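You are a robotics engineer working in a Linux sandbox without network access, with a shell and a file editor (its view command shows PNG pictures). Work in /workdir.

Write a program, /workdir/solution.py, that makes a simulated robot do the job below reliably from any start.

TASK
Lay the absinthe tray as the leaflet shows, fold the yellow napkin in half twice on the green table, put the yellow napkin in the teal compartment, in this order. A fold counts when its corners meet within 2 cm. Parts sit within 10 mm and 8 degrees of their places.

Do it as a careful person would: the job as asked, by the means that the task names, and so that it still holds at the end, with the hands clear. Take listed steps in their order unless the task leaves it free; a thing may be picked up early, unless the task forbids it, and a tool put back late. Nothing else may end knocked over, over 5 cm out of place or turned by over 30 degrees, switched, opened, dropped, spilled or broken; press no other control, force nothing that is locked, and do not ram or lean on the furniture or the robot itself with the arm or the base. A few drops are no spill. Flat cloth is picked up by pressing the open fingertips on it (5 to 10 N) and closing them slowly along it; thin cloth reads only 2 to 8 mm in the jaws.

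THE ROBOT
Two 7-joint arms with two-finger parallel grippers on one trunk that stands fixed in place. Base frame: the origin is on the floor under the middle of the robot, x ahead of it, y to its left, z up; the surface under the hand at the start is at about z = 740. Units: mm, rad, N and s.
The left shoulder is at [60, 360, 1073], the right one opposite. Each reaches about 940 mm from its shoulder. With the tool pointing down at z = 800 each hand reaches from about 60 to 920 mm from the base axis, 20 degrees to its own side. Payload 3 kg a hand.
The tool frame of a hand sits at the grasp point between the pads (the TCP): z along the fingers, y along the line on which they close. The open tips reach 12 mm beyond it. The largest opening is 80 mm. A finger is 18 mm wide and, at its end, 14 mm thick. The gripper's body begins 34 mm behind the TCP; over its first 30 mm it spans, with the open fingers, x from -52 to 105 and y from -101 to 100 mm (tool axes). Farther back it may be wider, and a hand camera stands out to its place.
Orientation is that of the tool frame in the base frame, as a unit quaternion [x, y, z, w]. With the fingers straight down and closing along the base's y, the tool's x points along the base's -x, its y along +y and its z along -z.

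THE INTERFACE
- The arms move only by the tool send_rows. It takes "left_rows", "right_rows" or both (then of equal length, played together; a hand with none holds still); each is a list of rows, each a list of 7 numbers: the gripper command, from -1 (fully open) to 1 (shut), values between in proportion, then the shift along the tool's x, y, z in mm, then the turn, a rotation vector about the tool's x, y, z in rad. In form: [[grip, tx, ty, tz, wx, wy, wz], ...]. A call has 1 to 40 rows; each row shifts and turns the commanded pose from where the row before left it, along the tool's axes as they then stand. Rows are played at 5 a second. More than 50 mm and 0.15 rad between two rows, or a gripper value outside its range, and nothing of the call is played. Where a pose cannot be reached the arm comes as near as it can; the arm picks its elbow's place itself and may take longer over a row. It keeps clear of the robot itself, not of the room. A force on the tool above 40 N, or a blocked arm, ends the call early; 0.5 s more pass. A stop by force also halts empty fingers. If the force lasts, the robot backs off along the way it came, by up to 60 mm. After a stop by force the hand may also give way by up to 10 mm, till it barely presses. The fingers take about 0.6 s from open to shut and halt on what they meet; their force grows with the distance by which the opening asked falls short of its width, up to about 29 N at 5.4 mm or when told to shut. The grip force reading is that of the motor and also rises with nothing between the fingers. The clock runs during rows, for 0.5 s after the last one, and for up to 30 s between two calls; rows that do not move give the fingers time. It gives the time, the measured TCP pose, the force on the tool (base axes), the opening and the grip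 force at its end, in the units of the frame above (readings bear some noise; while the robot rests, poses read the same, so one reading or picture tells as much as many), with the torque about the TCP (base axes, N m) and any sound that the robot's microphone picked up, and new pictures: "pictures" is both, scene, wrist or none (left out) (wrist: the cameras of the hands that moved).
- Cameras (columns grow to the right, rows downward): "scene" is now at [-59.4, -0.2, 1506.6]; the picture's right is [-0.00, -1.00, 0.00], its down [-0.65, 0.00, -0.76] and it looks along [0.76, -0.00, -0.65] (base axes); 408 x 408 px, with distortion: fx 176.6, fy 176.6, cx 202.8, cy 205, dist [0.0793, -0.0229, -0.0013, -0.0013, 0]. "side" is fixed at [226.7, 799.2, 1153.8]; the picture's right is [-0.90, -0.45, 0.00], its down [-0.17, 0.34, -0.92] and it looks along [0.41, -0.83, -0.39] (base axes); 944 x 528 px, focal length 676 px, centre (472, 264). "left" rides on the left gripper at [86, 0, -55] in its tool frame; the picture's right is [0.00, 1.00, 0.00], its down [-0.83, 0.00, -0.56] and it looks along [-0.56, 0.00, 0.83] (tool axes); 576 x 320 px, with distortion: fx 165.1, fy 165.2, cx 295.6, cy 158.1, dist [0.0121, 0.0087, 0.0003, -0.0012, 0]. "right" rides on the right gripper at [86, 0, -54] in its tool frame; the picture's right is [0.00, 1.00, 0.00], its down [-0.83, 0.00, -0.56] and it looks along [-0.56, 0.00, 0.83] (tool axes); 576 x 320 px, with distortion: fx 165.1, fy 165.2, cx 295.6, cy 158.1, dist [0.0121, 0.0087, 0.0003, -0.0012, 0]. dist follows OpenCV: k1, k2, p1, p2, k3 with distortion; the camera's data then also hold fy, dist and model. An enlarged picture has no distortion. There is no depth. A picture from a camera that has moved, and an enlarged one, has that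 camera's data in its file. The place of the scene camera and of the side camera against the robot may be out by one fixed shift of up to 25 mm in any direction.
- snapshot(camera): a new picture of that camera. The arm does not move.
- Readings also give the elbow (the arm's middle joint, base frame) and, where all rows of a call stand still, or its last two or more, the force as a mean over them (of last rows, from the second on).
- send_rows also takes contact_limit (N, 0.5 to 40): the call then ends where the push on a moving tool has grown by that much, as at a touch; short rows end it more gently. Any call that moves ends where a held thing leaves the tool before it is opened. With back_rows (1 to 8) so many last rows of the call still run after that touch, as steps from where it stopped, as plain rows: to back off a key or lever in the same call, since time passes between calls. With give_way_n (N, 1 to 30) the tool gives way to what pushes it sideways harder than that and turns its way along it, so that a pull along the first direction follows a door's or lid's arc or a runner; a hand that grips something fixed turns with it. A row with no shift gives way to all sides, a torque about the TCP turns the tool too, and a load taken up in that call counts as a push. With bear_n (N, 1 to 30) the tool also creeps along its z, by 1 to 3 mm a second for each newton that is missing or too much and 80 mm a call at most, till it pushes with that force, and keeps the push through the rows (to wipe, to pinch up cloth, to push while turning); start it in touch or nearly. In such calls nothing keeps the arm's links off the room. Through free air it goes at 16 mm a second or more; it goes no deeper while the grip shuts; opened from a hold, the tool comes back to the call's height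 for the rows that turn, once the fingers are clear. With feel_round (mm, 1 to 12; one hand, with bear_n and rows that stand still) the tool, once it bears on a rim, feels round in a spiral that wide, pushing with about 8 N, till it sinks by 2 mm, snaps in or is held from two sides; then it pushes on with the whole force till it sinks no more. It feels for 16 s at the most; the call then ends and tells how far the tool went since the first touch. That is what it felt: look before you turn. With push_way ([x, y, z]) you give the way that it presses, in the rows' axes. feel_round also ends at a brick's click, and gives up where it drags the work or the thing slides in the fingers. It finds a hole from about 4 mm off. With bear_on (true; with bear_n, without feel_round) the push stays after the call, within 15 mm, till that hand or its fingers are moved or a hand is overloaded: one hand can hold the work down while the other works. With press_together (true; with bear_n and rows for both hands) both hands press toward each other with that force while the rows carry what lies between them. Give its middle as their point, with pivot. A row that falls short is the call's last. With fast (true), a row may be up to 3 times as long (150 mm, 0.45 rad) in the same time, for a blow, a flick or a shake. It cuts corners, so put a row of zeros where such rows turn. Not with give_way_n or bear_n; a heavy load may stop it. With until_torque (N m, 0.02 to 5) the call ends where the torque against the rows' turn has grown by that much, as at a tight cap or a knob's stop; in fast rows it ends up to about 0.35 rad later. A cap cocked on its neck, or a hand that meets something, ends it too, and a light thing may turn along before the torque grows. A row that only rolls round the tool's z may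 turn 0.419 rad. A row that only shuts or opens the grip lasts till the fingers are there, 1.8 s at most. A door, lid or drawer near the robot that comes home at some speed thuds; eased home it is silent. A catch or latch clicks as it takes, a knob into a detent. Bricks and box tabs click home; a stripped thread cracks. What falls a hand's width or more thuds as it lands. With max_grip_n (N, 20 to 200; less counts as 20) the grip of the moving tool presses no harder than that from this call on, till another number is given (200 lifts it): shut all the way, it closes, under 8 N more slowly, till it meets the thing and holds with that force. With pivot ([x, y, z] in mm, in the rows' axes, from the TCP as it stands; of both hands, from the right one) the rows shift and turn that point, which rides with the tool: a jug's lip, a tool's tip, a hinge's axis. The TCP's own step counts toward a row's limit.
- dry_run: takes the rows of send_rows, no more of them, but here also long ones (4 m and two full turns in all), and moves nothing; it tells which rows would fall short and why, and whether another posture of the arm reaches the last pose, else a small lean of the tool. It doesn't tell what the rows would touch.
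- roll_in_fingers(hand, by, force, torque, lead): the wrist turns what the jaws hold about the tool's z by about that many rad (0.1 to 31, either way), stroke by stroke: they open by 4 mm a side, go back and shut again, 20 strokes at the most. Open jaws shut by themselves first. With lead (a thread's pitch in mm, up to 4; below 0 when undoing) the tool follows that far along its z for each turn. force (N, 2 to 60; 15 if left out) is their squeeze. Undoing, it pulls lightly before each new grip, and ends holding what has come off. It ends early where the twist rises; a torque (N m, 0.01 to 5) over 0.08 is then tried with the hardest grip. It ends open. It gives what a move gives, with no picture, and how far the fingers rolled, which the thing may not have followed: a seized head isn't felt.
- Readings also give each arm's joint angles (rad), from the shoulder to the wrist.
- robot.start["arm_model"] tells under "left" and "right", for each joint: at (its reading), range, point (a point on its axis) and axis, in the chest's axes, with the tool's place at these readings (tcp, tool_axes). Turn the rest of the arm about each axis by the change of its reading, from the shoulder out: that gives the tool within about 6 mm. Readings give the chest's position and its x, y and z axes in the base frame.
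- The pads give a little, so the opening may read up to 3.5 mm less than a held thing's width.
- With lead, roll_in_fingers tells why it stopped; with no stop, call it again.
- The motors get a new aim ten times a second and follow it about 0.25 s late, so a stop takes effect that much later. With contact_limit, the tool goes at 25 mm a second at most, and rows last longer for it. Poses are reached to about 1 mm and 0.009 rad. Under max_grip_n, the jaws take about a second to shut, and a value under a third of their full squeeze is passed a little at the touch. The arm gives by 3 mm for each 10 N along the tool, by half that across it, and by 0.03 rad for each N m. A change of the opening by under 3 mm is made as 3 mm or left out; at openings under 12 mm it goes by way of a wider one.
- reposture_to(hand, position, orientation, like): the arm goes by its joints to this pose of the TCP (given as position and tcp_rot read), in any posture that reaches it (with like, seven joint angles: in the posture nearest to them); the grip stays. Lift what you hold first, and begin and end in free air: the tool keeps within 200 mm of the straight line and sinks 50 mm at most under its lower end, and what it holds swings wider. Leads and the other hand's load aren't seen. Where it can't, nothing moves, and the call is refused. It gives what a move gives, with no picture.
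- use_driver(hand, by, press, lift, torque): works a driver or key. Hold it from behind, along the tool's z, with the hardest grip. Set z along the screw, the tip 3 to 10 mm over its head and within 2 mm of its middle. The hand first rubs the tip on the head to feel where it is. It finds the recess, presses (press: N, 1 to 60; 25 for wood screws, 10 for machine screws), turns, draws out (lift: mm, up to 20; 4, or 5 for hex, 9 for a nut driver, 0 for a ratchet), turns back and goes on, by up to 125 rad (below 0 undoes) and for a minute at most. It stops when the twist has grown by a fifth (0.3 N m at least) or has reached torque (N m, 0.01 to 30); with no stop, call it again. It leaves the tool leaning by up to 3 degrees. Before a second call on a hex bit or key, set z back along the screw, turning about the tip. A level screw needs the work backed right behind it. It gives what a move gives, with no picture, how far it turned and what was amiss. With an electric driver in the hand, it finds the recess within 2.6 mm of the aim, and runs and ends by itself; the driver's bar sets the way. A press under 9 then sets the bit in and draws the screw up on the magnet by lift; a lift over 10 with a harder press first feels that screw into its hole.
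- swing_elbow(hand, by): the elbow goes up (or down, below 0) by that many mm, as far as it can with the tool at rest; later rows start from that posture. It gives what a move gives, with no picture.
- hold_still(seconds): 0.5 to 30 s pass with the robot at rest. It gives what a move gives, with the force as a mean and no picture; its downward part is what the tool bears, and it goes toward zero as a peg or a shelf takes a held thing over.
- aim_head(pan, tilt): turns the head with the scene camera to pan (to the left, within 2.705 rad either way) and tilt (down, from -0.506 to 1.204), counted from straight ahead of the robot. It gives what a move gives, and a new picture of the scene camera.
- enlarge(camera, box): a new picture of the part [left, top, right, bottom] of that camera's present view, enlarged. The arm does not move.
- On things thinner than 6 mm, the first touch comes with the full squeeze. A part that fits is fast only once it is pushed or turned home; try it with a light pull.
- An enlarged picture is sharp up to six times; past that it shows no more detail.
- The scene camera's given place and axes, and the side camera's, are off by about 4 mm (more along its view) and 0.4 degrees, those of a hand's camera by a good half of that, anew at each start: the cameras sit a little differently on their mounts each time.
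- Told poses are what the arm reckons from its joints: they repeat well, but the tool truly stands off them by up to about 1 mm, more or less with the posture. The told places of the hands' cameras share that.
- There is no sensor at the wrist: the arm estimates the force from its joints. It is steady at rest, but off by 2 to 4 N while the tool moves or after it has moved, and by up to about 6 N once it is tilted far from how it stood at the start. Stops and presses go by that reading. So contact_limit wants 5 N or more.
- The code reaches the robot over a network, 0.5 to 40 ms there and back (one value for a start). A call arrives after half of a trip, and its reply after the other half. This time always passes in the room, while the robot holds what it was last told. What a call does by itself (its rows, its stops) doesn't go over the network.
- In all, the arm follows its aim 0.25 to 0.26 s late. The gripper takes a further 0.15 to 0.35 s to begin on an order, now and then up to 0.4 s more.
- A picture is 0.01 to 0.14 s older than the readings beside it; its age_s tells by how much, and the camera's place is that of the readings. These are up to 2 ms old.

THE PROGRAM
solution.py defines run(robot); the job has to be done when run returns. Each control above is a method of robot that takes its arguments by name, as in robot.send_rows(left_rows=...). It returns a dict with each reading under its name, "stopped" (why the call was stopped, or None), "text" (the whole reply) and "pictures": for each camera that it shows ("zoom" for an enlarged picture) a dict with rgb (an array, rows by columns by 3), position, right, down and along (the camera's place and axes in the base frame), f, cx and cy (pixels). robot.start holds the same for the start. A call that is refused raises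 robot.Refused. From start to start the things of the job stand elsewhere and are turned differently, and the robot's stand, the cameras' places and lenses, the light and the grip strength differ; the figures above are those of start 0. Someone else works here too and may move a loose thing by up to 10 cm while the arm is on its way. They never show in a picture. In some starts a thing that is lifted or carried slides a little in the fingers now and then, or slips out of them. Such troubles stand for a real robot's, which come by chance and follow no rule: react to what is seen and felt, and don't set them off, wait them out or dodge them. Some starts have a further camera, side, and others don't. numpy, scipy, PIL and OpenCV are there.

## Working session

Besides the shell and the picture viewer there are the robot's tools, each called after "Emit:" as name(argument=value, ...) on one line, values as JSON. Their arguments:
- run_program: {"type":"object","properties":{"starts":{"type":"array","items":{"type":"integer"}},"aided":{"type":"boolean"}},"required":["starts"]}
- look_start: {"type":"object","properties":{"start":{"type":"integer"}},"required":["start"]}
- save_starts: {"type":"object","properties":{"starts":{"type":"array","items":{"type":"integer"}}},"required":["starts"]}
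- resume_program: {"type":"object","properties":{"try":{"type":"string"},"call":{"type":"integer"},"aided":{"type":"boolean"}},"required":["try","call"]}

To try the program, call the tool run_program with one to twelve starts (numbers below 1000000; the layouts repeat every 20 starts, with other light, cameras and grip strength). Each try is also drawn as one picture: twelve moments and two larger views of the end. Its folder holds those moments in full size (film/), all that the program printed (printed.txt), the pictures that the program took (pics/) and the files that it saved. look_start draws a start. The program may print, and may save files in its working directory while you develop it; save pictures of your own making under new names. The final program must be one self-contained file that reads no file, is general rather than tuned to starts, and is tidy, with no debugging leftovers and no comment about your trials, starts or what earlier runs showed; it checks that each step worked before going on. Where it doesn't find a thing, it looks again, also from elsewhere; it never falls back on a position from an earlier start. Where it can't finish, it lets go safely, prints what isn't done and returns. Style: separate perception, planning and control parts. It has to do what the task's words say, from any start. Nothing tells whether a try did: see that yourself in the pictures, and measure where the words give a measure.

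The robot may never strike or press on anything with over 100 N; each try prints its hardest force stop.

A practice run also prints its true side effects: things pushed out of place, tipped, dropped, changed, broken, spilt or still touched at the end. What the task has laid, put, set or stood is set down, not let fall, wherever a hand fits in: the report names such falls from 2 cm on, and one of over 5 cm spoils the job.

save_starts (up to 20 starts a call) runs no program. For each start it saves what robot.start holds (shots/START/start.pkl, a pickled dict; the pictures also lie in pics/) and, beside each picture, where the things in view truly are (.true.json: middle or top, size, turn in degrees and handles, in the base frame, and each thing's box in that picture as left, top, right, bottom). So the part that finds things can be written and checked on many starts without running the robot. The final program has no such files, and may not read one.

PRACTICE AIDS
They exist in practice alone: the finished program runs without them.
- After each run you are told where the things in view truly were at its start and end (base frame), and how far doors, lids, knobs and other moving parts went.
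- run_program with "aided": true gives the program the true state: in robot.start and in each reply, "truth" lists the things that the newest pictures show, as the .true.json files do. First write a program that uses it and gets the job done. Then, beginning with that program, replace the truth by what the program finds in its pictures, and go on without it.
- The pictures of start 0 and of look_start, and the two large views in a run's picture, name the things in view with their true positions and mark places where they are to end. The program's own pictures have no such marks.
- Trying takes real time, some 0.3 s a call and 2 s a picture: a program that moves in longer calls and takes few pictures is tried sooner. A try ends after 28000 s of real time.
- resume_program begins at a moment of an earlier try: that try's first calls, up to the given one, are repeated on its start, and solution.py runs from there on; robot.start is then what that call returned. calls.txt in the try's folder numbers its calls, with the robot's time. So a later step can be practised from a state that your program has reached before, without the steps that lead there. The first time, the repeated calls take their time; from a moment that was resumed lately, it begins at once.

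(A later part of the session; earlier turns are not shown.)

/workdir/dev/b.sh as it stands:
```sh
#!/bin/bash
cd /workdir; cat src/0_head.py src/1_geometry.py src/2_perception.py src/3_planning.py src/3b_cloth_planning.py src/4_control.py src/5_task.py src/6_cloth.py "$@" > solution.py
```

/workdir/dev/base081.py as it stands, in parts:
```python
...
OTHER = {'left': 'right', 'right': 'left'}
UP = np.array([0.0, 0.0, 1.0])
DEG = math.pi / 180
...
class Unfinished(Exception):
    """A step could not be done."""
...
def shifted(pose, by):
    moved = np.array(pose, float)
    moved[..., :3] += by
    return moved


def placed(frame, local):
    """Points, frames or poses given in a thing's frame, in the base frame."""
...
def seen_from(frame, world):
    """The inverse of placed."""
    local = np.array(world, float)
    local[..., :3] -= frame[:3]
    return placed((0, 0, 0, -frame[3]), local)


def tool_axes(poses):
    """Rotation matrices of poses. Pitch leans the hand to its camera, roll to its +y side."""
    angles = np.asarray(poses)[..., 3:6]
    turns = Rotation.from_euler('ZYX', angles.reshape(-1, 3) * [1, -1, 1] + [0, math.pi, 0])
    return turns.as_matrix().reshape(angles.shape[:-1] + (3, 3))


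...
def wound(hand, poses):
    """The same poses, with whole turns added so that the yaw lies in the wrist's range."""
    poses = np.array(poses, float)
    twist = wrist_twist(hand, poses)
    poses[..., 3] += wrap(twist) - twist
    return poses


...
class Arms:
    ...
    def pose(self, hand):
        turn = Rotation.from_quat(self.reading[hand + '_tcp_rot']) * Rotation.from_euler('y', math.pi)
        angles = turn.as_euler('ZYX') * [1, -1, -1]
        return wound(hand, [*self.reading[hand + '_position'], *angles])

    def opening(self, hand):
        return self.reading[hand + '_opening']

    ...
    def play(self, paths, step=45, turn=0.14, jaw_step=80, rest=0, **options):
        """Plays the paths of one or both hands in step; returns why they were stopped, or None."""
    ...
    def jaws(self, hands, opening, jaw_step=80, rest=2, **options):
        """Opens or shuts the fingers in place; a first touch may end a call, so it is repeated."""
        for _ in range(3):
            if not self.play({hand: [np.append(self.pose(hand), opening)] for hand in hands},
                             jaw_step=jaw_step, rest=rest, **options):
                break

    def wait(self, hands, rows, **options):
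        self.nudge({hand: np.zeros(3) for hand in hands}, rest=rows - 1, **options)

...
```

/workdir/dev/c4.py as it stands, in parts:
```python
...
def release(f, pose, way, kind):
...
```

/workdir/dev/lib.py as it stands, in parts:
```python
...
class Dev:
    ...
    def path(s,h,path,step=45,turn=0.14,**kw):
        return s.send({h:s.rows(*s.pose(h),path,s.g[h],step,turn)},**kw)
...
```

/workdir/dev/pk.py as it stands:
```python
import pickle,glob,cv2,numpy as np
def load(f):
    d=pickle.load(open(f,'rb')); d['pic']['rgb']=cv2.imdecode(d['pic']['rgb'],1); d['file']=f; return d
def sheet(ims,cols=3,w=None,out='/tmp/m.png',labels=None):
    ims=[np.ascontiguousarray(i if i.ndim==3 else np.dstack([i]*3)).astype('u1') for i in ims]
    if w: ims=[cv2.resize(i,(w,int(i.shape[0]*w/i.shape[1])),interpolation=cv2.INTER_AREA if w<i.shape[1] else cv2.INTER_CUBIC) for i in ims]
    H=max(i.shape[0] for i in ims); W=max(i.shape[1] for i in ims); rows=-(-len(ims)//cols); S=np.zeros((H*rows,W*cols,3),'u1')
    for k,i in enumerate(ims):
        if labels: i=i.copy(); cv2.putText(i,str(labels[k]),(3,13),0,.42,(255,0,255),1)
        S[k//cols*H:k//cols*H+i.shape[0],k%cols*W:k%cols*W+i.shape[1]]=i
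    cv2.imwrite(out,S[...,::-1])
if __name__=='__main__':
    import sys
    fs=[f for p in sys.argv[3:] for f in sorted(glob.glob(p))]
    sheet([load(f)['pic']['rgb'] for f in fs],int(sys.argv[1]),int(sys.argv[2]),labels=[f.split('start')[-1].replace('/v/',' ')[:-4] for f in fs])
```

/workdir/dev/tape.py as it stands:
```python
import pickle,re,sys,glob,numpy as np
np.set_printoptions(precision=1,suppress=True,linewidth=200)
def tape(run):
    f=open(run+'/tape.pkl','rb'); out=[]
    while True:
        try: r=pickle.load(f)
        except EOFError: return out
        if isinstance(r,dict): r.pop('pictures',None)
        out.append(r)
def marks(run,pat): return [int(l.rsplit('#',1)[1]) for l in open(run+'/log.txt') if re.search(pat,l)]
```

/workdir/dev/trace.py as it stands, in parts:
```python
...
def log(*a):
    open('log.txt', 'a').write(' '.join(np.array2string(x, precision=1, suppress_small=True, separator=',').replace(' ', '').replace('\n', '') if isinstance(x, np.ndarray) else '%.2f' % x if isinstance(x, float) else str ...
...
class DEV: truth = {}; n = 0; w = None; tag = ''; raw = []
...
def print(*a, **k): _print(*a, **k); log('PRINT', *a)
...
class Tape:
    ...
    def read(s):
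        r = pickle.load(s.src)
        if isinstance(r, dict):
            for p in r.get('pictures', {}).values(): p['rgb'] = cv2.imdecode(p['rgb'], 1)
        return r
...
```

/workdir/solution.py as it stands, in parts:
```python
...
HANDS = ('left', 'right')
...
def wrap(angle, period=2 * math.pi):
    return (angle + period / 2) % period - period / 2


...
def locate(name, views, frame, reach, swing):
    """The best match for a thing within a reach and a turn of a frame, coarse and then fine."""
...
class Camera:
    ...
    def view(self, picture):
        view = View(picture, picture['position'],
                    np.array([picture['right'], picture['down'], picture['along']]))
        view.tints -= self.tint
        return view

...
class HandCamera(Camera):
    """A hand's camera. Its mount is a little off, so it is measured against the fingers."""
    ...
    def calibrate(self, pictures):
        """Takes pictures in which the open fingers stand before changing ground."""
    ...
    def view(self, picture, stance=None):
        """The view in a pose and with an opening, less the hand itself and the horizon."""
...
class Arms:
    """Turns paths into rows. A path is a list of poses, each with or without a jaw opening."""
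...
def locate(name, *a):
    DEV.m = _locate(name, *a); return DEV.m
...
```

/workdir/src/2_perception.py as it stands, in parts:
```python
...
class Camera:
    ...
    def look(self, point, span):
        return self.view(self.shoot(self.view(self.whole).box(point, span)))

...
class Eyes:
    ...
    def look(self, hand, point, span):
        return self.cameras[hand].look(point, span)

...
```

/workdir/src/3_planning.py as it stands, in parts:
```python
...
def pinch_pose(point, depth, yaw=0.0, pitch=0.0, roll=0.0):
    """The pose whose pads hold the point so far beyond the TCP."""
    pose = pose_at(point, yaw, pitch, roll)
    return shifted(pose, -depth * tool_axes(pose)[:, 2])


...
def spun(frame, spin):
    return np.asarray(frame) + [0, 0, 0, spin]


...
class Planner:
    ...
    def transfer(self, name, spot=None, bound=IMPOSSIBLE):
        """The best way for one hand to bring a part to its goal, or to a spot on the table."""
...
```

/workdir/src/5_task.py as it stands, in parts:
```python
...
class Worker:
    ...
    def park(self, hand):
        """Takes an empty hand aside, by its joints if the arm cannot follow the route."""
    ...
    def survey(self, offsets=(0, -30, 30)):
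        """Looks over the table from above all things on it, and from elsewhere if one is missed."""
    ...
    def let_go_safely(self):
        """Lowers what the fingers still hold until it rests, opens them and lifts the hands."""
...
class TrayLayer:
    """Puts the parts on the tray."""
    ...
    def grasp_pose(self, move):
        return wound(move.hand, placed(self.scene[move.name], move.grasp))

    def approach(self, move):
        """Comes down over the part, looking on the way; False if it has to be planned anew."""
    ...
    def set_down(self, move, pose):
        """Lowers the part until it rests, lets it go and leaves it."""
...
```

```bash
cd /workdir; cat > dev/z10.py <<'EOF'

def setup():
    def lay_next(self):
        arms = self.arms
        order = ['single', 'force20', 'force28', 'rollclose', 'down', 'base', 'liftclose'] * 2
        for v in order:
            move = self.planner.transfer('saucer')
            hand = move.hand
            self.worker.park(OTHER[hand])
            try:
                if not self.approach(move) and not self.approach(move): continue
                grasp = self.grasp_pose(move); side = np.sign(grasp[5])
                arms.move({hand: [shifted(grasp, UP * 22)]}, step=10)
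                arms.play({hand: [grasp]}, step=5, contact_limit=6)
                if v == 'base': arms.jaws([hand], 0, jaw_step=6)
                if v == 'single': arms.jaws([hand], 0, rest=4)
                if v == 'force20': arms.jaws([hand], 0, rest=6, max_grip_n=20)
                if v == 'force28': arms.jaws([hand], 0, rest=6, max_grip_n=60)
                tip = grasp[:3] + 12 * tool_axes(grasp)[:, 2]
                if v == 'rollclose':
                    arms.jaws([hand], 16, jaw_step=6, rest=1)
                    p = pinch_pose(tip + UP * 1.5, 12, grasp[3], grasp[4], side * 33 * DEG)
                    arms.play({hand: [p]}, turn=0.05, contact_limit=6)
                    arms.jaws([hand], 0, jaw_step=6)
                if v == 'down':
                    arms.jaws([hand], 14, jaw_step=6, rest=1)
                    arms.play({hand: [shifted(grasp, 3 * tool_axes(grasp)[:, 2])]}, step=2, contact_limit=6)
                    arms.jaws([hand], 0, jaw_step=6)
                if v == 'liftclose':
                    arms.jaws([hand], 14, jaw_step=6, rest=1)
                    arms.play({hand: [np.append(shifted(grasp, UP * 6), 0)]}, step=2, rest=4)
                a = (arms.opening(hand), arms.reading[hand + '_finger_force'], np.array(arms.reading[hand + '_contact_force']))
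                st = arms.play({hand: [shifted(arms.pose(hand), UP * 60)]}, step=10)
                b = (arms.opening(hand), arms.reading[hand + '_finger_force'])
                DEV.tag = 'held'; self.eyes.head.look(arms.pose(hand)[:3], 300)
                tr = [t for t in DEV.raw if t['name'].endswith('saucer')]
                log('VAR', v, hand, *a, '| SLIP' if st else '| ok', *b, tr and seen_from(arms.pose(hand)[:4], tr[0]['centre']), tr and tr[0]['foot_top_z'])
                if st: arms.wait([hand], 4); arms.jaws([hand], 30)
                else:
                    back = wound(hand, placed(spun(self.scene['saucer'], move.grasp[3] - move.release[3]), move.release))
                    arms.move({hand: [shifted(back, UP * 25)]}, step=10)
                    self.set_down(move, back)
                if 'force' in v: arms.wait([hand], 1, max_grip_n=200)
            except Trouble as t:
                log('TROUBLE', v, t); self.worker.let_go_safely(); self.worker.park(hand); self.worker.survey()
        raise Unfinished('end')
    TrayLayer.lay_next = lay_next
EOF
bash dev/b.sh dev/trace.py dev/z10.py
```

```text
(no output)
```

Emit:
run_program(starts=[798,794], aided=true)

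```text
start 798: the program ran to its end; ended at 343 s after 231 calls; force stops 0; side effects: none; picture: runs/085_start798/film.png
truly, at the start (base frame, mm): walnut serving tray middle [585.0, -408.0, 751.0], turned -163.0 degrees; corked water carafe middle [656.0, 218.0, 794.0], turned 92.0 degrees; green-rimmed saucer middle [439.0, 247.0, 749.0], turned 176.0 degrees; absinthe glass middle [709.0, 381.0, 803.0], turned -34.0 degrees; slotted spoon middle [436.0, 395.0, 760.0], turned 161.0 degrees; sugar cube middle [531.0, 63.0, 749.0], turned 179.0 degrees; yellow napkin middle [516.0, 4.0, 740.0], its own corners [[353.0, 154.0, 741.0], [366.0, -148.0, 741.0], [670.0, -140.0, 741.0], [656.0, 162.0, 741.0]], 100% lying open; green table top [670.0, 0.0, 740.0], turned -90.0 degrees; teal compartment top [565.0, -345.0, 746.0], turned -163.0 degrees; leaflet middle [884.0, 79.0, 873.0], turned -87.0 degrees; spoon rest middle [454.0, 389.0, 749.0], turned -109.0 degrees
truly, at the end (base frame, mm): walnut serving tray middle [585.0, -408.0, 751.0], turned -163.0 degrees; corked water carafe middle [656.0, 218.0, 794.0], turned 92.0 degrees; green-rimmed saucer middle [455.0, 257.0, 749.0], turned 157.0 degrees; absinthe glass middle [709.0, 381.0, 803.0], turned -34.0 degrees; slotted spoon middle [436.0, 395.0, 760.0], turned 161.0 degrees; sugar cube middle [531.0, 63.0, 749.0], turned 179.0 degrees; yellow napkin middle [516.0, 4.0, 740.0], its own corners [[353.0, 154.0, 741.0], [366.0, -148.0, 741.0], [670.0, -140.0, 741.0], [656.0, 162.0, 741.0]], 100% lying open; green table top [670.0, 0.0, 740.0], turned -90.0 degrees; teal compartment top [565.0, -345.0, 746.0], turned -163.0 degrees; leaflet middle [884.0, 79.0, 873.0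], turned -87.0 degrees; spoon rest middle [454.0, 389.0, 749.0], turned -109.0 degrees
Not done: laying the tray, the first fold, the second fold, putting the napkin in the teal compartment (end)

start 794: the program ran to its end; ended at 315 s after 214 calls; force stops 0; side effects: none; picture: runs/085_start794/film.png
truly, at the start (base frame, mm): walnut serving tray middle [670.0, -493.0, 751.0], turned 170.0 degrees; corked water carafe middle [777.0, 154.0, 794.0], turned 41.0 degrees; green-rimmed saucer middle [512.0, 159.0, 749.0], turned -90.0 degrees; absinthe glass middle [660.0, 154.0, 803.0], turned 139.0 degrees; slotted spoon middle [608.0, 261.0, 760.0], turned -177.0 degrees; sugar cube middle [758.0, 344.0, 748.0], turned 115.0 degrees; yellow napkin middle [604.0, -77.0, 740.0], its own corners [[454.0, 86.0, 741.0], [442.0, -216.0, 741.0], [745.0, -234.0, 741.0], [757.0, 69.0, 741.0]], 100% lying open; green table top [770.0, -100.0, 740.0], turned -90.0 degrees; teal compartment top [681.0, -428.0, 746.0], turned 170.0 degrees; spoon rest middle [627.0, 262.0, 749.0], turned -87.0 degrees
truly, at the end (base frame, mm): walnut serving tray middle [670.0, -493.0, 751.0], turned 170.0 degrees; corked water carafe middle [777.0, 154.0, 794.0], turned 41.0 degrees; green-rimmed saucer middle [524.0, 158.0, 749.0], turned -91.0 degrees; absinthe glass middle [660.0, 154.0, 803.0], turned 139.0 degrees; slotted spoon middle [608.0, 261.0, 760.0], turned -177.0 degrees; sugar cube middle [758.0, 344.0, 748.0], turned 115.0 degrees; yellow napkin middle [604.0, -77.0, 740.0], its own corners [[454.0, 86.0, 741.0], [442.0, -216.0, 741.0], [745.0, -234.0, 741.0], [757.0, 69.0, 741.0]], 100% lying open; green table top [770.0, -100.0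, 740.0], turned -90.0 degrees; teal compartment top [681.0, -428.0, 746.0], turned 170.0 degrees; spoon rest middle [627.0, 262.0, 749.0], turned -87.0 degrees
Not done: laying the tray, the first fold, the second fold, putting the napkin in the teal compartment (end)
```

```bash
cd /workdir; grep -h "VAR\|TROUBLE\|Trace\|Error" runs/085_*/log.txt
```

```text
VAR single right 5.40 20.70 [0.9,-1.2,3.1] | ok 2.90 20.90 [0.6,-46.2,-37.3] [752.0, 818.0] #24
VAR force20 right 5.40 21.40 [0.9,-0.2,2.8] | ok 2.90 21.10 [0.9,-46.1,-37.7] [751.0, 817.0] #38
VAR force28 right 5.40 20.60 [1.2,-0.4,1.7] | ok 2.90 20.90 [0.2,-46.,-36.8] [752.0, 819.0] #53
VAR rollclose right 4.20 20.90 [0.8,0.,2.4] | ok 2.90 20.70 [0.9,-52.2,-28.1] [769.0, 818.0] #70
VAR down right 7.80 5.50 [0.8,0.3,2.] | SLIP 0.00 12.90 [0.4,-49.3,-53.5] [740.0, 757.0] #86
VAR base right 5.60 20.90 [0.8,-0.1,2.1] | ok 2.90 20.50 [-1.,-45.9,-37.1] [752.0, 818.0] #97
VAR liftclose right 5.10 2.40 [1.2,0.3,1.3] | SLIP 0.00 16.40 [-1.1,-52.7,-56.6] [740.0, 757.0] #112
VAR single right 6.20 21.30 [1.3,0.3,2.8] | ok 2.90 21.10 [0.4,-44.7,-36.4] [751.0, 818.0] #123
VAR force20 right 5.40 20.80 [0.7,-0.3,2.7] | ok 2.90 21.00 [-0.1,-45.5,-37.2] [752.0, 818.0] #137
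VAR force28 right 6.20 20.70 [1.7,-1.,4.2] | ok 2.90 20.70 [-0.1,-45.1,-37.] [751.0, 818.0] #152
VAR rollclose right 4.50 21.20 [1.7,0.,1.6] | ok 2.90 20.80 [1.,-51.,-28.] [769.0, 819.0] #169
VAR down right 7.80 6.90 [0.9,0.3,1.6] | SLIP 0.00 16.90 [0.4,-46.8,-60.7] [740.0, 757.0] #185
VAR base right 5.60 20.80 [1.2,-1.7,2.5] | ok 2.90 21.00 [0.5,-46.2,-36.9] [751.0, 818.0] #196
VAR liftclose right 5.00 3.10 [0.4,-0.7,0.5] | SLIP 0.00 16.40 [0.,-51.4,-59.] [740.0, 757.0] #211
VAR single right 7.40 21.20 [0.6,0.,1.] | ok 3.90 20.90 [-1.2,-45.,-37.9] [748.0, 821.0] #24
VAR force20 right 6.60 21.40 [1.,0.6,2.9] | ok 3.50 20.50 [-1.4,-44.8,-37.6] [748.0, 822.0] #38
VAR force28 right 6.20 21.00 [1.5,2.2,3.2] | ok 3.10 20.70 [-1.5,-45.4,-37.9] [747.0, 823.0] #53
VAR rollclose right 4.30 21.10 [-0.2,1.4,1.7] | ok 2.70 21.10 [-0.8,-50.9,-27.6] [766.0, 822.0] #70
VAR down right 8.20 5.40 [0.7,0.3,0.9] | SLIP 0.00 11.60 [-0.4,-50.,-53.4] [740.0, 757.0] #86
VAR base right 7.40 3.60 [-0.3,0.,1.4] | ok 2.70 20.90 [0.7,-46.2,-39.1] [743.0, 821.0] #97
VAR liftclose right 5.50 4.00 [-0.1,-1.2,1.] | SLIP 0.00 16.10 [-1.6,-47.3,-66.5] [740.0, 757.0] #112
VAR single right 5.50 20.80 [-1.1,0.4,1.1] | ok 2.70 20.80 [0.5,-45.6,-37.5] [747.0, 824.0] #123
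VAR force20 right 5.90 20.80 [0.5,0.3,1.9] | ok 2.70 20.60 [-0.3,-45.2,-37.] [747.0, 824.0] #137
VAR force28 right 5.50 20.50 [2.,0.6,1.4] | ok 2.70 21.20 [-0.9,-45.9,-37.4] [747.0, 823.0] #152
VAR rollclose right 4.30 21.00 [0.2,1.3,1.1] | ok 2.70 20.70 [-0.8,-50.8,-27.7] [766.0, 822.0] #169
VAR down right 7.40 7.80 [0.6,0.4,1.8] | SLIP 0.00 16.10 [0.1,-45.9,-69.2] [740.0, 757.0] #185
VAR base right 6.60 21.00 [-0.5,1.7,1.5] | ok 3.10 16.70 [0.2,-44.8,-35.9] [745.0, 825.0] #196
VAR liftclose right 7.40 5.70 [-0.4,0.2,-0.5] | ok 3.90 21.10 [-0.1,-45.6,-43.9] [738.0, 829.0] #211
TROUBLE liftclose stopped in row 2 (right hand): the held thing left the tool; the commanded pose is now the measured one #213
```

```bash
cd /workdir; for r in runs/084_*; do echo == $r; grep -E "NAP (strip|B |folded|over|end|lies|hanging|diagonal)" $r/log.txt | awk '!(/hanging/ && h++%2)' | cut -c1-170; done
```

```text
== runs/084_start780
NAP strip 0.49 y -23 [[1,1],[-6,-7],[-306,-7],[-302,-4]] hang 28 #168
NAP B [-16.7,7.] -0.9 [[0,0],[-2,-12]] #183
NAP folded S 11.7 [[-4,3],[7,-1],[0,-2],[-3,1]] way -137 B [[12,-2],[9,-13],[7,-6],[10,-3]] #193
NAP folded S 12.0 [[-4,3],[7,-1],[0,-2],[-3,0]] way -121 B [[-87,50],[-75,49],[-82,46],[-85,48]] #225
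NAP folded S 12.5 [[-4,3],[8,0],[-1,-2],[-3,0]] way 3 B  #234
NAP folded S 12.1 [[-4,3],[7,-1],[-1,-3],[-2,0]] way 2 B  #258
NAP over S 12.1 [[-4,3],[7,-1],[-1,-3],[-2,0]] hang 31 y 165 #259
NAP diagonal 86.2 off -105.1 #263
NAP hanging centre in hand [-0.4,-0.2,-81.8] corners [-91.6,29.1,-85.3] lean [0.,0.3] #269
NAP end S 23.2 [[-3,9],[15,-2],[-7,-8],[-5,1]] True centre [-0.3,-3.9,4.] t 557.40 #275
NAP lies centre [2.9,2.6,4.] corners [102.2,-2.2,1.8] way 116 #275
== runs/084_start781
NAP strip 0.50 y -4 [[0,1],[-10,-5],[-307,-6],[-303,-2]] hang 28 #241
NAP B [-1.5,0.] -1.2 [[1,1],[-4,-8]] #256
NAP folded S 11.2 [[-6,0],[3,-6],[2,2],[1,5]] way -135 B [[9,1],[3,-9],[11,-7],[14,-6]] #266
NAP folded S 11.4 [[-6,0],[4,-6],[1,1],[0,5]] way -1 B  #276
NAP folded S 12.2 [[-6,0],[4,-6],[1,2],[1,4]] way -2 B  #296
NAP over S 12.2 [[-6,0],[4,-6],[1,2],[1,4]] hang 33 y 124 #297
NAP diagonal -7.5 off 4.3 #301
NAP hanging centre in hand [-6.5,-1.,-78.1] corners [2.9,-0.2,12.4] lean [0.1,-0.1] #306
NAP end S 13.0 [[-6,4],[-1,-4],[5,-3],[2,4]] True centre [4.4,4.8,3.] t 633.80 #312
NAP lies centre [6.4,0.3,3.] corners [100.9,-3.4,2.] way -123 #312
== runs/084_start786
== runs/084_start787
NAP strip 0.50 y 95 [[1,1],[-8,-7],[-305,-9],[-302,-5]] hang 26 #173
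NAP B [-13.6,-0.6] -3.0 [[2,1],[-3,-9]] #189
NAP folded S 10.8 [[-4,3],[5,-2],[-1,-3],[-1,1]] way -139 B [[16,-3],[10,-12],[10,-6],[14,-6]] #200
NAP folded S 11.4 [[-4,3],[6,-2],[0,-3],[-1,1]] way -3 B  #210
NAP folded S 11.2 [[-4,3],[6,-2],[-1,-2],[-1,1]] way -6 B  #233
NAP over S 11.2 [[-4,3],[6,-2],[-1,-2],[-1,1]] hang 29 y 237 #234
NAP diagonal -7.6 off 0.2 #238
NAP hanging centre in hand [-6.9,-1.6,-84.3] corners [0.9,-0.2,10.] lean [-0.3,0.3] #243
NAP end S 9.7 [[-4,4],[5,1],[0,-4],[-1,0]] True centre [7.4,-6.9,3.] t 494.60 #249
NAP lies centre [-10.1,-0.4,3.] corners [86.3,1.1,2.] way 97 #249
== runs/084_start789
NAP strip 0.50 y -4 [[1,2],[-8,-5],[-306,-10],[-302,-5]] hang 28 #188
NAP B [-14.5,0.8] -1.5 [[2,0],[-3,-10]] #203
NAP folded S 11.2 [[-5,1],[6,-4],[1,-1],[-2,3]] way -137 B [[11,-2],[6,-12],[9,-7],[13,-5]] #213
NAP folded S 11.4 [[-4,1],[6,-4],[0,0],[-1,3]] way -4 B  #223
NAP folded S 11.2 [[-4,1],[5,-4],[0,0],[-1,3]] way -10 B  #245
NAP over S 11.2 [[-4,1],[5,-4],[0,0],[-1,3]] hang 27 y 163 #246
NAP diagonal -11.7 off 0.8 #250
NAP hanging centre in hand [-13.2,0.6,-85.2] corners [1.5,0.1,7.3] lean [-0.,-0.2] #255
NAP end S 15.8 [[-5,3],[3,0],[3,-5],[-1,2]] True centre [-6.,1.,3.] t 525.60 #261
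NAP lies centre [-3.5,4.9,3.] corners [91.7,-1.9,4.2] way 135 #261
== runs/084_start791
NAP strip 0.49 y 18 [[1,0],[-6,-8],[-304,-6],[-302,-3]] hang 28 #217
NAP B [-7.8,3.8] 0.7 [[1,1],[-2,-11]] #232
NAP folded S 13.0 [[-6,-3],[6,-5],[0,2],[0,7]] way -136 B [[6,-1],[3,-12],[10,-8],[15,-8]] #242
NAP folded S 13.6 [[-7,-3],[6,-5],[1,2],[0,7]] way -1 B  #251
NAP folded S 13.3 [[-6,-3],[6,-6],[0,2],[0,6]] way 7 B  #271
NAP over S 13.3 [[-6,-3],[6,-6],[0,2],[0,6]] hang 38 y 92 #272
NAP diagonal 6.5 off -4.7 #276
NAP hanging centre in hand [1.6,-0.7,-77.5] corners [-2.9,0.9,16.2] lean [-0.4,0.2] #281
NAP end S 11.4 [[-4,4],[6,-1],[-1,-6],[-1,3]] True centre [-4.5,-6.9,4.] t 605.60 #287
NAP lies centre [-1.7,8.,4.] corners [94.7,3.4,2.5] way 58 #287
== runs/084_start792
== runs/084_start794
NAP strip 0.49 y -3 [[0,1],[-11,-6],[-305,-9],[-303,-5]] hang 29 #309
NAP B [-1.6,-4.] -2.9 [[2,0],[-6,-9]] #324
NAP folded S 12.8 [[-7,3],[2,-6],[4,-2],[2,4]] way -133 B [[28,0],[19,-9],[23,-11],[29,-9]] #334
NAP folded S 13.5 [[-7,3],[2,-6],[4,-1],[1,5]] way -130 B [[-65,49],[-54,40],[-54,45],[-57,51]] #364
NAP folded S 12.7 [[-7,4],[2,-6],[4,-2],[2,4]] way -156 B [[-26,-31],[-14,-26],[-16,-23],[-23,-23]] #392
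NAP folded S 11.4 [[-6,3],[3,-4],[2,-3],[1,4]] way -112 B [[89,-93],[92,-82],[92,-83],[86,-87]] #422
NAP folded S 11.8 [[-5,5],[3,-3],[2,-4],[0,2]] way -112 B [[88,-93],[92,-82],[94,-83],[89,-87]] #448
NAP folded S 12.1 [[-5,5],[3,-3],[2,-4],[0,2]] way -112 B [[88,-93],[93,-82],[94,-83],[89,-87]] #475
== runs/084_start795
== runs/084_start796
NAP strip 0.49 y -4 [[1,1],[-8,-7],[-306,-11],[-302,-7]] hang 29 #133
NAP B [-21.2,6.8] -0.8 [[3,-1],[0,-13]] #149
NAP folded S 20.1 [[-6,3],[7,-1],[2,-6],[-4,4]] way -140 B [[32,-4],[26,-16],[22,-11],[32,-6]] #159
NAP folded S 20.7 [[-6,3],[8,-1],[2,-7],[-4,4]] way -3 B  #169
NAP folded S 21.0 [[-5,4],[7,-1],[2,-6],[-4,4]] way -7 B  #193
NAP over S 21.0 [[-5,4],[7,-1],[2,-6],[-4,4]] hang 36 y 165 #194
NAP diagonal -7.9 off 1.9 #199
NAP hanging centre in hand [-12.4,-2.3,-75.2] corners [2.2,1.3,13.3] lean [-2.,3.1] #204
NAP end S 18.4 [[-2,6],[11,0],[-4,-7],[-5,2]] True centre [-2.1,-5.1,4.] t 420.40 #210
NAP lies centre [-2.1,5.1,4.] corners [91.8,-4.3,2.8] way 27 #210
== runs/084_start798
NAP strip 0.49 y -5 [[1,1],[-5,-8],[-304,-9],[-302,-7]] hang 29 #703
NAP B [-13.3,0.6] -2.0 [[1,0],[-4,-9]] #718
NAP folded S 13.6 [[-5,6],[4,0],[2,-6],[-1,0]] way -139 B [[34,-3],[28,-12],[22,-9],[28,-7]] #728
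NAP folded S 13.7 [[-6,5],[5,1],[2,-6],[-1,0]] way -5 B  #738
NAP folded S 14.6 [[-5,6],[5,1],[2,-6],[-1,0]] way 4 B  #763
NAP over S 14.6 [[-5,6],[5,1],[2,-6],[-1,0]] hang 40 y 74 #764
NAP diagonal 3.5 off -0.8 #768
NAP hanging centre in hand [6.1,-1.7,-74.3] corners [1.1,-0.3,16.5] lean [-0.3,-0.2] #772
NAP end S 22.6 [[-6,9],[4,-1],[2,-9],[0,1]] True centre [8.9,2.6,3.] t 1471.80 #779
NAP lies centre [8.1,-4.4,3.] corners [103.4,-1.,5.] way -118 #779
== runs/084_start799
NAP strip 0.50 y -4 [[0,0],[-9,-7],[-308,-8],[-303,-6]] hang 27 #163
NAP B [-1.6,1.7] -2.0 [[0,1],[-4,-8]] #177
NAP folded S 10.8 [[-3,3],[6,-2],[-2,-2],[-1,1]] way -138 B [[14,-1],[8,-11],[9,-3],[12,-3]] #187
NAP folded S 11.4 [[-3,3],[7,-2],[-3,-2],[-1,1]] way -3 B  #196
NAP folded S 11.7 [[-4,3],[7,-2],[-2,-2],[-1,1]] way 9 B  #219
NAP over S 11.7 [[-4,3],[7,-2],[-2,-2],[-1,1]] hang 39 y 39 #220
NAP diagonal 8.5 off -0.6 #224
NAP hanging centre in hand [9.2,-1.6,-74.] corners [0.3,-0.1,18.5] lean [-0.,0.2] #229
NAP end S 17.4 [[-4,7],[5,1],[-1,-10],[0,3]] True centre [-6.9,8.2,3.] t 476.90 #235
NAP lies centre [10.7,-1.,3.] corners [107.,4.6,2.5] way 113 #235
```

```bash
cd /workdir; cat > /tmp/a.py <<'EOF'
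import sys,glob; sys.path.insert(0,'dev')
from pk import *
ims=[];lab=[]
for r in ['084_start796','084_start798','084_start789','084_start799']:
    fs=sorted(glob.glob(f'runs/{r}/v/*'))
    ly=[f for f in fs if 'lying' in f]
    for f in [ly[2],[f for f in fs if 'corner' in f][-1],fs[-1]]:
        d=load(f); print(f,d['truth']['napkin'].tolist()); ims.append(d['pic']['rgb']); lab.append(f[14:])
sheet(ims,3,600,labels=lab)
EOF
python3 /tmp/a.py
```

```text
runs/084_start796/v/038_lying.pkl [[558.0, 76.0, 741.0], [558.0, 74.0, 742.0], [548.0, 69.0, 757.0], [552.0, 64.0, 741.0]]
runs/084_start796/v/048_corner.pkl [[231.0, 166.0, 739.0], [232.0, 167.0, 741.0], [243.0, 163.0, 756.0], [244.0, 170.0, 739.0]]
runs/084_start796/v/051_end.pkl [[539.0, -263.0, 747.0], [537.0, -259.0, 747.0], [528.0, -256.0, 754.0], [528.0, -273.0, 747.0]]
runs/084_start798/v/220_lying.pkl [[616.0, 70.0, 742.0], [610.0, 66.0, 743.0], [604.0, 64.0, 744.0], [610.0, 61.0, 741.0]]
runs/084_start798/v/230_corner.pkl [[278.0, 73.0, 740.0], [286.0, 72.0, 741.0], [292.0, 70.0, 743.0], [289.0, 77.0, 740.0]]
runs/084_start798/v/233_end.pkl [[510.0, -444.0, 748.0], [515.0, -436.0, 749.0], [524.0, -431.0, 760.0], [516.0, -432.0, 747.0]]
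runs/084_start789/v/047_lying.pkl [[649.0, 74.0, 742.0], [346.0, 67.0, 741.0], [342.0, 62.0, 734.0], [640.0, 67.0, 741.0]]
runs/084_start789/v/061_corner.pkl [[342.0, 162.0, 742.0], [344.0, 165.0, 742.0], [347.0, 163.0, 743.0], [353.0, 163.0, 740.0]]
runs/084_start789/v/064_end.pkl [[628.0, -267.0, 747.0], [632.0, -269.0, 749.0], [635.0, -276.0, 758.0], [635.0, -271.0, 747.0]]
runs/084_start799/v/037_lying.pkl [[701.0, 74.0, 742.0], [398.0, 68.0, 742.0], [393.0, 66.0, 740.0], [692.0, 67.0, 741.0]]
runs/084_start799/v/051_corner.pkl [[380.0, 37.0, 739.0], [383.0, 38.0, 741.0], [385.0, 35.0, 743.0], [390.0, 43.0, 739.0]]
runs/084_start799/v/054_end.pkl [[565.0, -338.0, 748.0], [567.0, -343.0, 749.0], [562.0, -355.0, 750.0], [571.0, -346.0, 747.0]]
```

View /tmp/m.png

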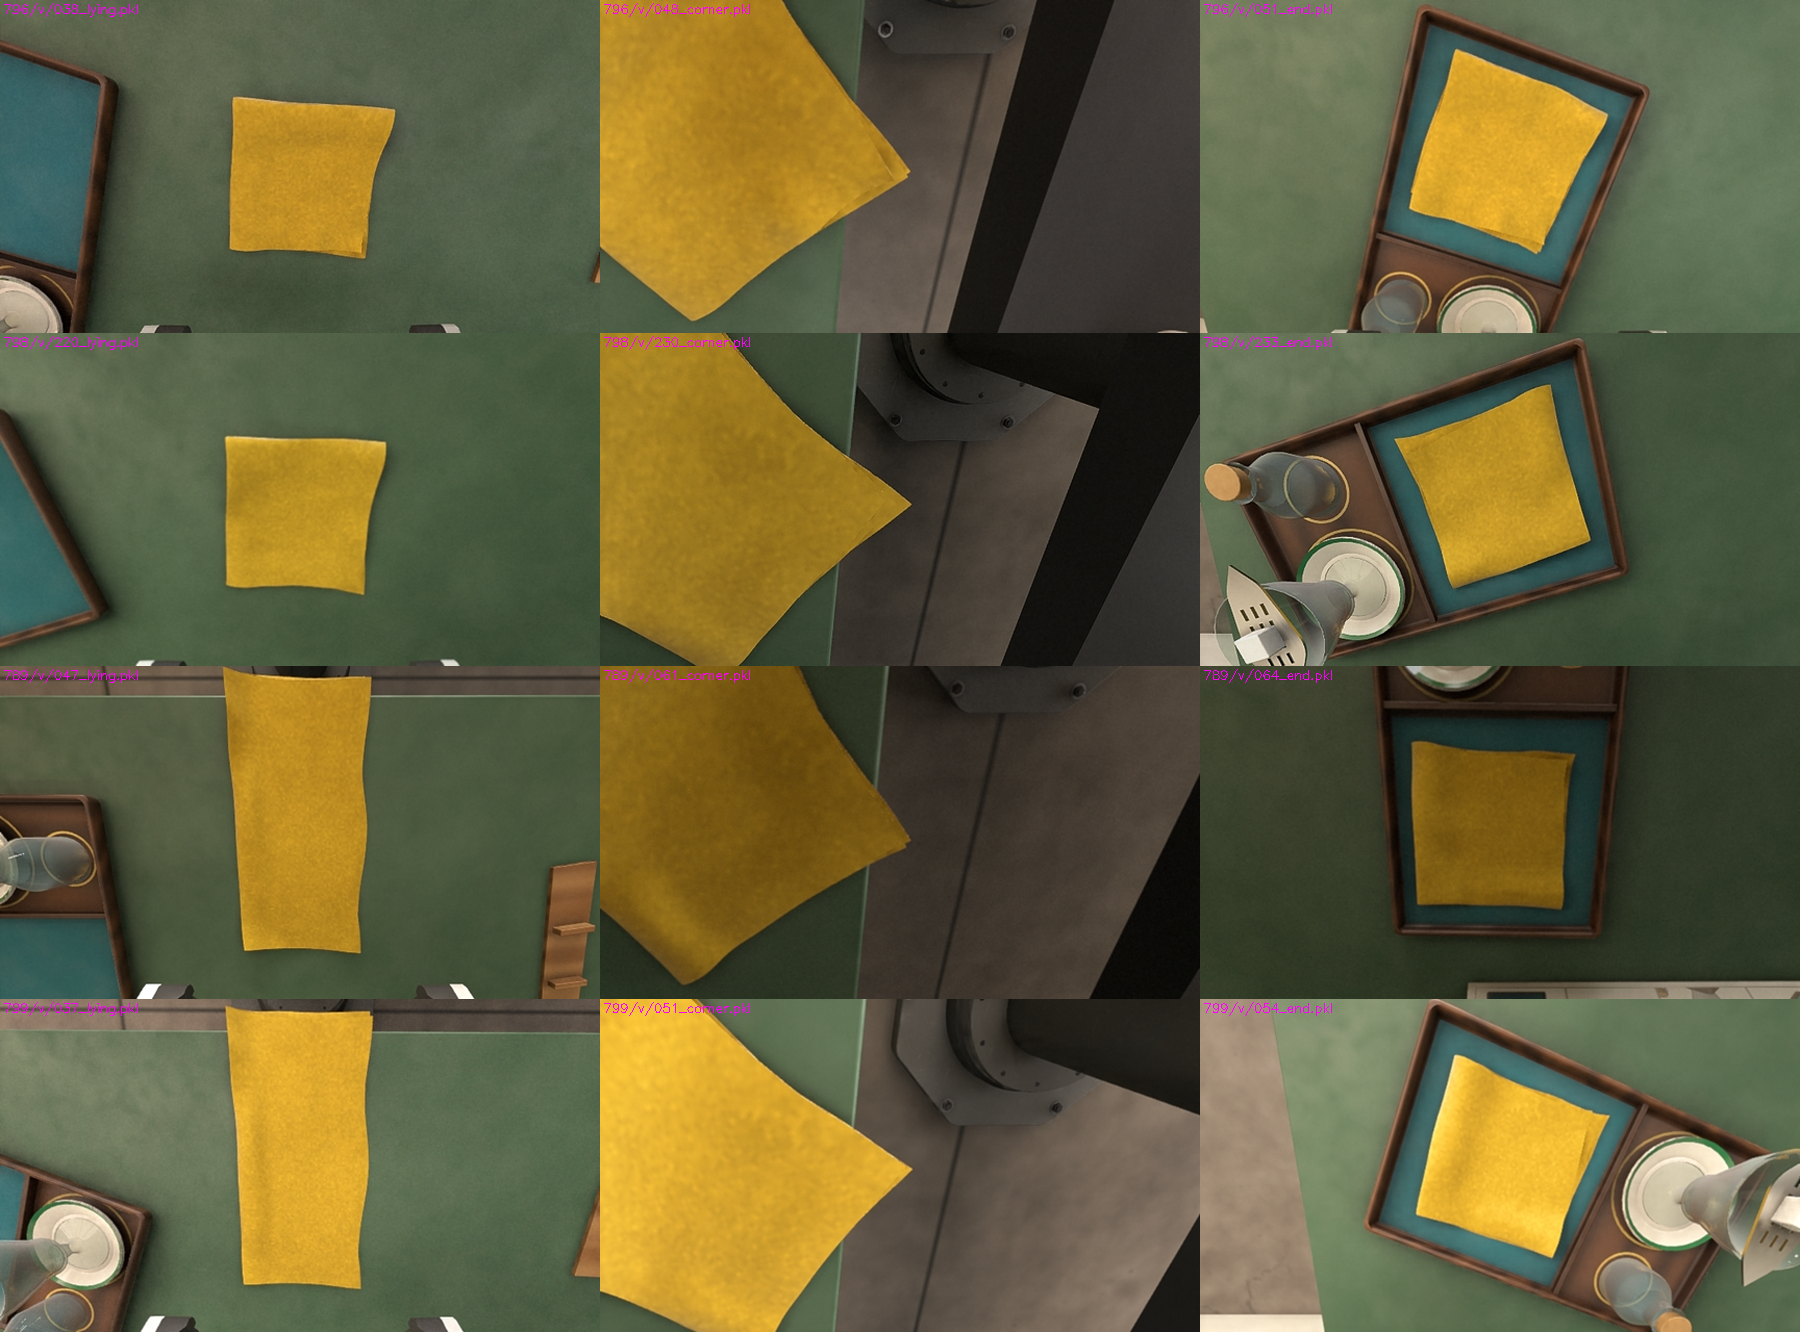

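```bash
cd /workdir; cat > /tmp/a.py <<'EOF'
import glob,re
for f in sorted(glob.glob('runs/08[0-4]_*/log.txt')):
    t=open(f).read()
    o=re.findall(r'NAP over S ([\d.]+).*hang (\d+)',t); e=re.findall(r'NAP end S ([\d.]+) (\S+)',t); h=re.findall(r'centre in hand (\S+) corners (\S+)',t); l=re.findall(r'lies centre \S+ corners (\S+)',t); d=re.findall(r'diagonal (\S+)',t)
    if o and e: print(f[5:17],o[-1],'->',e[-1],h[-1:] ,l[-1:],d[-1:])
EOF
python3 /tmp/a.py; cat dev/t_held.py | head -30
```

```text
080_start684 ('60.3', '35') -> ('240.6', '[[176,30],[-63,3],[-59,-7],[-54,-26]]') [('[-11.6,2.5,-96.2]', '[14.8,-12.8,-42.]')] ['[36.,-20.8,1.5]'] ['-15.3']
080_start685 ('87.1', '36') -> ('90.8', '[[8,25],[-18,13],[3,-64],[7,26]]') [('[3.3,-1.4,-68.8]', '[-18.8,1.4,4.]')] ['[84.9,14.6,8.2]'] ['23.2']
080_start704 ('13.2', '28') -> ('14.5', '[[-1,8],[6,-1],[-1,-6],[-4,0]]') [('[-9.7,-1.8,-79.]', '[1.,-0.4,11.8]')] ['[87.7,4.1,2.2]'] ['-6.7']
080_start719 ('67.7', '34') -> ('174.9', '[[124,30],[-39,6],[-45,-7],[-40,-29]]') [('[-9.8,-1.1,-87.4]', '[20.9,-11.3,-20.6]')] ['[62.,-20.8,4.2]'] ['-21.3']
081_start742 ('13.0', '27') -> ('28.5', '[[-3,0],[7,-16],[-2,10],[-1,6]]') [('[6.7,-0.6,-87.2]', '[1.4,-0.,7.5]')] ['[90.6,0.3,3.]'] ['6.0']
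081_start743 ('13.8', '34') -> ('11.4', '[[-2,5],[5,0],[-2,-6],[-1,2]]') [('[-20.8,3.,-75.3]', '[-0.1,0.6,16.5]')] ['[94.2,8.,2.]'] ['-19.4']
081_start746 ('28.4', '36') -> ('27.2', '[[-5,6],[4,3],[3,-11],[-3,2]]') [('[32.2,-2.5,-71.2]', '[-2.1,2.6,14.8]')] ['[104.3,-8.4,6.]'] ['10.8']
081_start748 ('13.0', '37') -> ('32.7', '[[-4,-3],[11,-16],[-4,12],[-3,7]]') [('[7.1,-0.3,-72.9]', '[-0.,-0.1,18.4]')] ['[110.4,3.8,3.2]'] ['4.9']
081_start750 ('10.4', '36') -> ('14.4', '[[-1,7],[9,0],[-2,-7],[-5,-1]]') [('[-21.,0.8,-78.7]', '[-0.4,0.2,13.5]')] ['[90.,12.3,2.]'] ['-18.3']
081_start753 ('13.4', '30') -> ('14.5', '[[-4,8],[4,-1],[0,-6],[-1,-1]]') [('[-12.9,-3.4,-79.7]', '[0.6,1.8,10.]')] ['[98.4,7.1,2.5]'] ['-6.5']
081_start756 ('13.4', '29') -> ('33.7', '[[-6,0],[4,-20],[3,14],[-1,6]]') [('[-23.2,1.,-79.4]', '[-1.,0.5,10.4]')] ['[99.9,-11.9,2.5]'] ['-20.5']
081_start757 ('12.8', '31') -> ('19.5', '[[0,9],[8,4],[-5,-10],[-3,-3]]') [('[13.8,-0.5,-77.5]', '[-2.4,0.3,10.5]')] ['[90.1,-2.4,2.]'] ['15.7']
082_start742 ('12.8', '34') -> ('17.1', '[[-3,8],[7,1],[-3,-9],[-1,1]]') [('[25.2,0.7,-73.6]', '[-0.1,0.1,14.4]')] ['[113.4,-14.8,2.]'] ['22.4']
084_start780 ('12.1', '31') -> ('23.2', '[[-3,9],[15,-2],[-7,-8],[-5,1]]') [('[-0.4,-0.2,-81.8]', '[-91.4,29.3,-85.3]')] ['[102.2,-2.2,1.8]'] ['86.2']
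084_start781 ('12.2', '33') -> ('13.0', '[[-6,4],[-1,-4],[5,-3],[2,4]]') [('[-6.5,-1.,-78.1]', '[2.9,-0.2,12.4]')] ['[100.9,-3.4,2.]'] ['-7.5']
084_start787 ('11.2', '29') -> ('9.7', '[[-4,4],[5,1],[0,-4],[-1,0]]') [('[-6.9,-1.6,-84.3]', '[0.9,-0.2,10.]')] ['[86.3,1.1,2.]'] ['-7.6']
084_start789 ('11.2', '27') -> ('15.8', '[[-5,3],[3,0],[3,-5],[-1,2]]') [('[-13.2,0.6,-85.2]', '[1.5,0.1,7.3]')] ['[91.7,-1.9,4.2]'] ['-11.7']
084_start791 ('13.3', '38') -> ('11.4', '[[-4,4],[6,-1],[-1,-6],[-1,3]]') [('[1.6,-0.7,-77.5]', '[-2.9,0.9,16.2]')] ['[94.7,3.4,2.5]'] ['6.5']
084_start796 ('21.0', '36') -> ('18.4', '[[-2,6],[11,0],[-4,-7],[-5,2]]') [('[-13.2,-1.8,-75.2]', '[2.2,1.3,13.3]')] ['[91.8,-4.3,2.8]'] ['-7.9']
084_start798 ('14.6', '40') -> ('22.6', '[[-6,9],[4,-1],[2,-9],[0,1]]') [('[6.1,-1.7,-74.3]', '[1.1,-0.3,16.5]')] ['[103.4,-1.,5.]'] ['3.5']
084_start799 ('11.7', '39') -> ('17.4', '[[-4,7],[5,1],[-1,-10],[0,3]]') [('[9.2,-1.6,-74.]', '[0.3,-0.1,18.5]')] ['[107.,4.6,2.5]'] ['8.5']
import sys; sys.path[:0]=['/workdir/dev']
from pv import *
def carried(pose,held):
    yaw=pose[3]-held[3]; return np.array([*pose[:3]-placed((0,0,0,yaw),held[:3]),yaw])
for n in PARTS:
  for r in RUNS:
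    C,D=run_of(r,'*hover_'+n)
    for d in D:
        G=carried(d['pose'],d['grasp']); T=d['truth'][n]; F=[*G[:3],d['pose'][3]]; raw=[t for t in d['raw'] if t['name'].endswith(n)][0]
        m=locate(n,[d['view']],G,25 if n=='spoon' else 10,.1); s='%s %s slide %s tilt %s seen %s fit %.2f'%(n,d['file'][23:32],seen_from(F,T[:3]).round(1),raw['tilt'],seen_from(F,m.frame[:3])[:2].round(1),m.fit)
        if d['final']:
            for u in dict(carafe=['tray'],saucer=['tray'],glass=['saucer'],spoon=['glass'],cube=['spoon'])[n]:
                m=locate(u,[d['view']],d['truth'][u]+[2,-3,0,.01],12,.05); s+='  | %s %s %.1f fit %.2f'%(u,(m.frame-d['truth'][u])[:2].round(1),(m.frame-d['truth'][u])[3]/DEG,m.fit)
        print(s)
```

```bash
cd /workdir; bash dev/b.sh; cat > dev/t_held2.py <<'EOF'
import sys,glob; sys.path[:0]=['/workdir/dev','/workdir']
from pk import *
from tape import tape
import solution as S, numpy as np, pickle
from solution import *
class R: pass
def cams(run):
    f=open(run+'/tape.pkl','rb'); st=pickle.load(f)
    for p in st['pictures'].values(): p['rgb']=cv2.imdecode(p['rgb'],1)
    r=R(); r.start=st; arms=Arms(r); out={}
    for h in HANDS:
        c=HandCamera(r,arms,h); ds=[load(f) for f in sorted(glob.glob(run+'/v/00[0-7]_survey.pkl'))]
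        c.calibrate([d['pic'] for d in ds if d['hand']==h][1:]); out[h]=c
    return out
if __name__=='__main__':
  ims=[]
  for run in sorted(glob.glob('runs/08[14]_*')):
    fs=sorted(glob.glob(run+'/v/*hover_glass.pkl'))
    if not fs: continue
    C=cams(run)
    for f in fs[:2]:
        d=load(f); v=C[d['hand']].view(d['pic'],(d['pose'],d['opening'])); T=d['truth']['spoon']; P=d['pose']
        raw=[t for t in d['raw'] if t['name'].endswith('slotted spoon')]
        yaw=np.pi if abs(wrap(P[3]-T[3]))>1.5 else 0
        held=pinch_pose((-40,0,2),7.5,yaw,P[4]); G=np.array([*P[:3]-placed((0,0,0,P[3]-yaw),held[:3]),P[3]-yaw])
        m=locate('spoon',[v],G,(20,20),.15)
        print(run[5:],'yaw %.0f pitch %.0f open %.1f'%(yaw/DEG,P[4]/DEG,d['opening']),'true',seen_from(G,T)*[1,1,1,57.3],'tilt',raw and raw[0].get('tilt'),'seen',seen_from(G,m.frame)*[1,1,1,57.3],'fit %.2f'%m.fit)
        ims.append(d['pic']['rgb'])
  sheet(ims,5,380)
EOF
python3 dev/t_held2.py
```

```text
081_start742 yaw 180 pitch 28 open 9.0 true [  0.   -0.8  -1.1 359.5] tilt 1 seen [  2.8  18.5   0.  -13.5] fit 0.35
081_start743 yaw 180 pitch 0 open 9.0 true [  0.2   0.5  -3.8 360. ] tilt 0 seen [ 3.2 -0.2  0.   1.5] fit 0.34
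081_start746 yaw 180 pitch -0 open 9.0 true [ -1.   -0.9 -11.2 360.5] tilt 4 seen [ 6.6 -0.4  0.  -3.7] fit 0.30
081_start748 yaw 180 pitch 0 open 8.8 true [-0.3  0.2 -4.9  0.2] tilt 1 seen [ 3.9 -0.3  0.  -3.2] fit 0.35
081_start750 yaw 180 pitch -0 open 9.3 true [-0.1  0.2 -0.1  0.2] tilt 0 seen [-0.4  0.4  0.  -1. ] fit 0.35
081_start751 yaw 180 pitch -10 open 9.0 true [ 0.   0.9 -5.   0.6] tilt 0 seen [ 4.4 -0.1  0.  -2.8] fit 0.32
081_start753 yaw 0 pitch -0 open 9.0 true [-1.3 -0.2 -4.4  0. ] tilt 0 seen [-10.6   0.3   0.   -0.7] fit 0.33
081_start755 yaw 180 pitch 10 open 8.4 true [ -0.1  -0.4 -12.1   0.4] tilt 3 seen [11.   0.1  0.   2.8] fit 0.33
081_start756 yaw 180 pitch -20 open 9.3 true [ 1.4 -0.4 -0.1  0.2] tilt 0 seen [ 0.8 -0.4  0.   0.5] fit 0.38
081_start757 yaw 180 pitch 10 open 8.7 true [ -0.8  -0.   -6.3 360. ] tilt 0 seen [ 6.1  0.4  0.  -2.5] fit 0.23
084_start780 yaw 180 pitch -20 open 9.4 true [ 1.1 -0.   1.1  0.1] tilt 0 seen [0.2 0.1 0.  0.9] fit 0.38
084_start781 yaw 180 pitch 0 open 8.8 true [-0.3  0.6 -4.8  0.3] tilt 1 seen [ 3.6  0.6  0.  -2.5] fit 0.33
084_start787 yaw 0 pitch 1 open 9.0 true [-0.4  0.9 -0.8  0.4] tilt 1 seen [-18.5   0.3   0.   -4.4] fit 0.19
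084_start789 yaw 180 pitch 0 open 9.0 true [ -0.4   0.4  -4.9 359.9] tilt 0 seen [ 3.1 -0.4  0.   1.2] fit 0.33
084_start791 yaw 180 pitch -10 open 9.0 true [-0.3  0.1 -5.9  0.5] tilt 0 seen [ 3.8 -0.5  0.  -3.4] fit 0.34
084_start794 yaw 180 pitch -10 open 9.4 true [  0.5  -0.   -0.4 360.1] tilt 1 seen [-0.1  0.1  0.  -1.5] fit 0.37
084_start795 yaw 180 pitch 10 open 8.4 true [-12.6   0.1 -11.3  -0.2] tilt 3 seen [-2.1  0.6  0.   4.9] fit 0.33
084_start796 yaw 180 pitch -20 open 9.6 true [-0.4 -0.7 -1.2  0.7] tilt 1 seen [0.1 0.1 0.  0.6] fit 0.38
084_start798 yaw 180 pitch 0 open 9.4 true [  0.6  -0.9 -11.1   0.3] tilt 3 seen [ 6.5 -0.7  0.  -3.9] fit 0.35
084_start799 yaw 0 pitch 10 open 9.1 true [-0.7 -0.2 -0.3 -0.4] tilt 0 seen [-24.5  12.2   0.    0.9] fit 0.14
```

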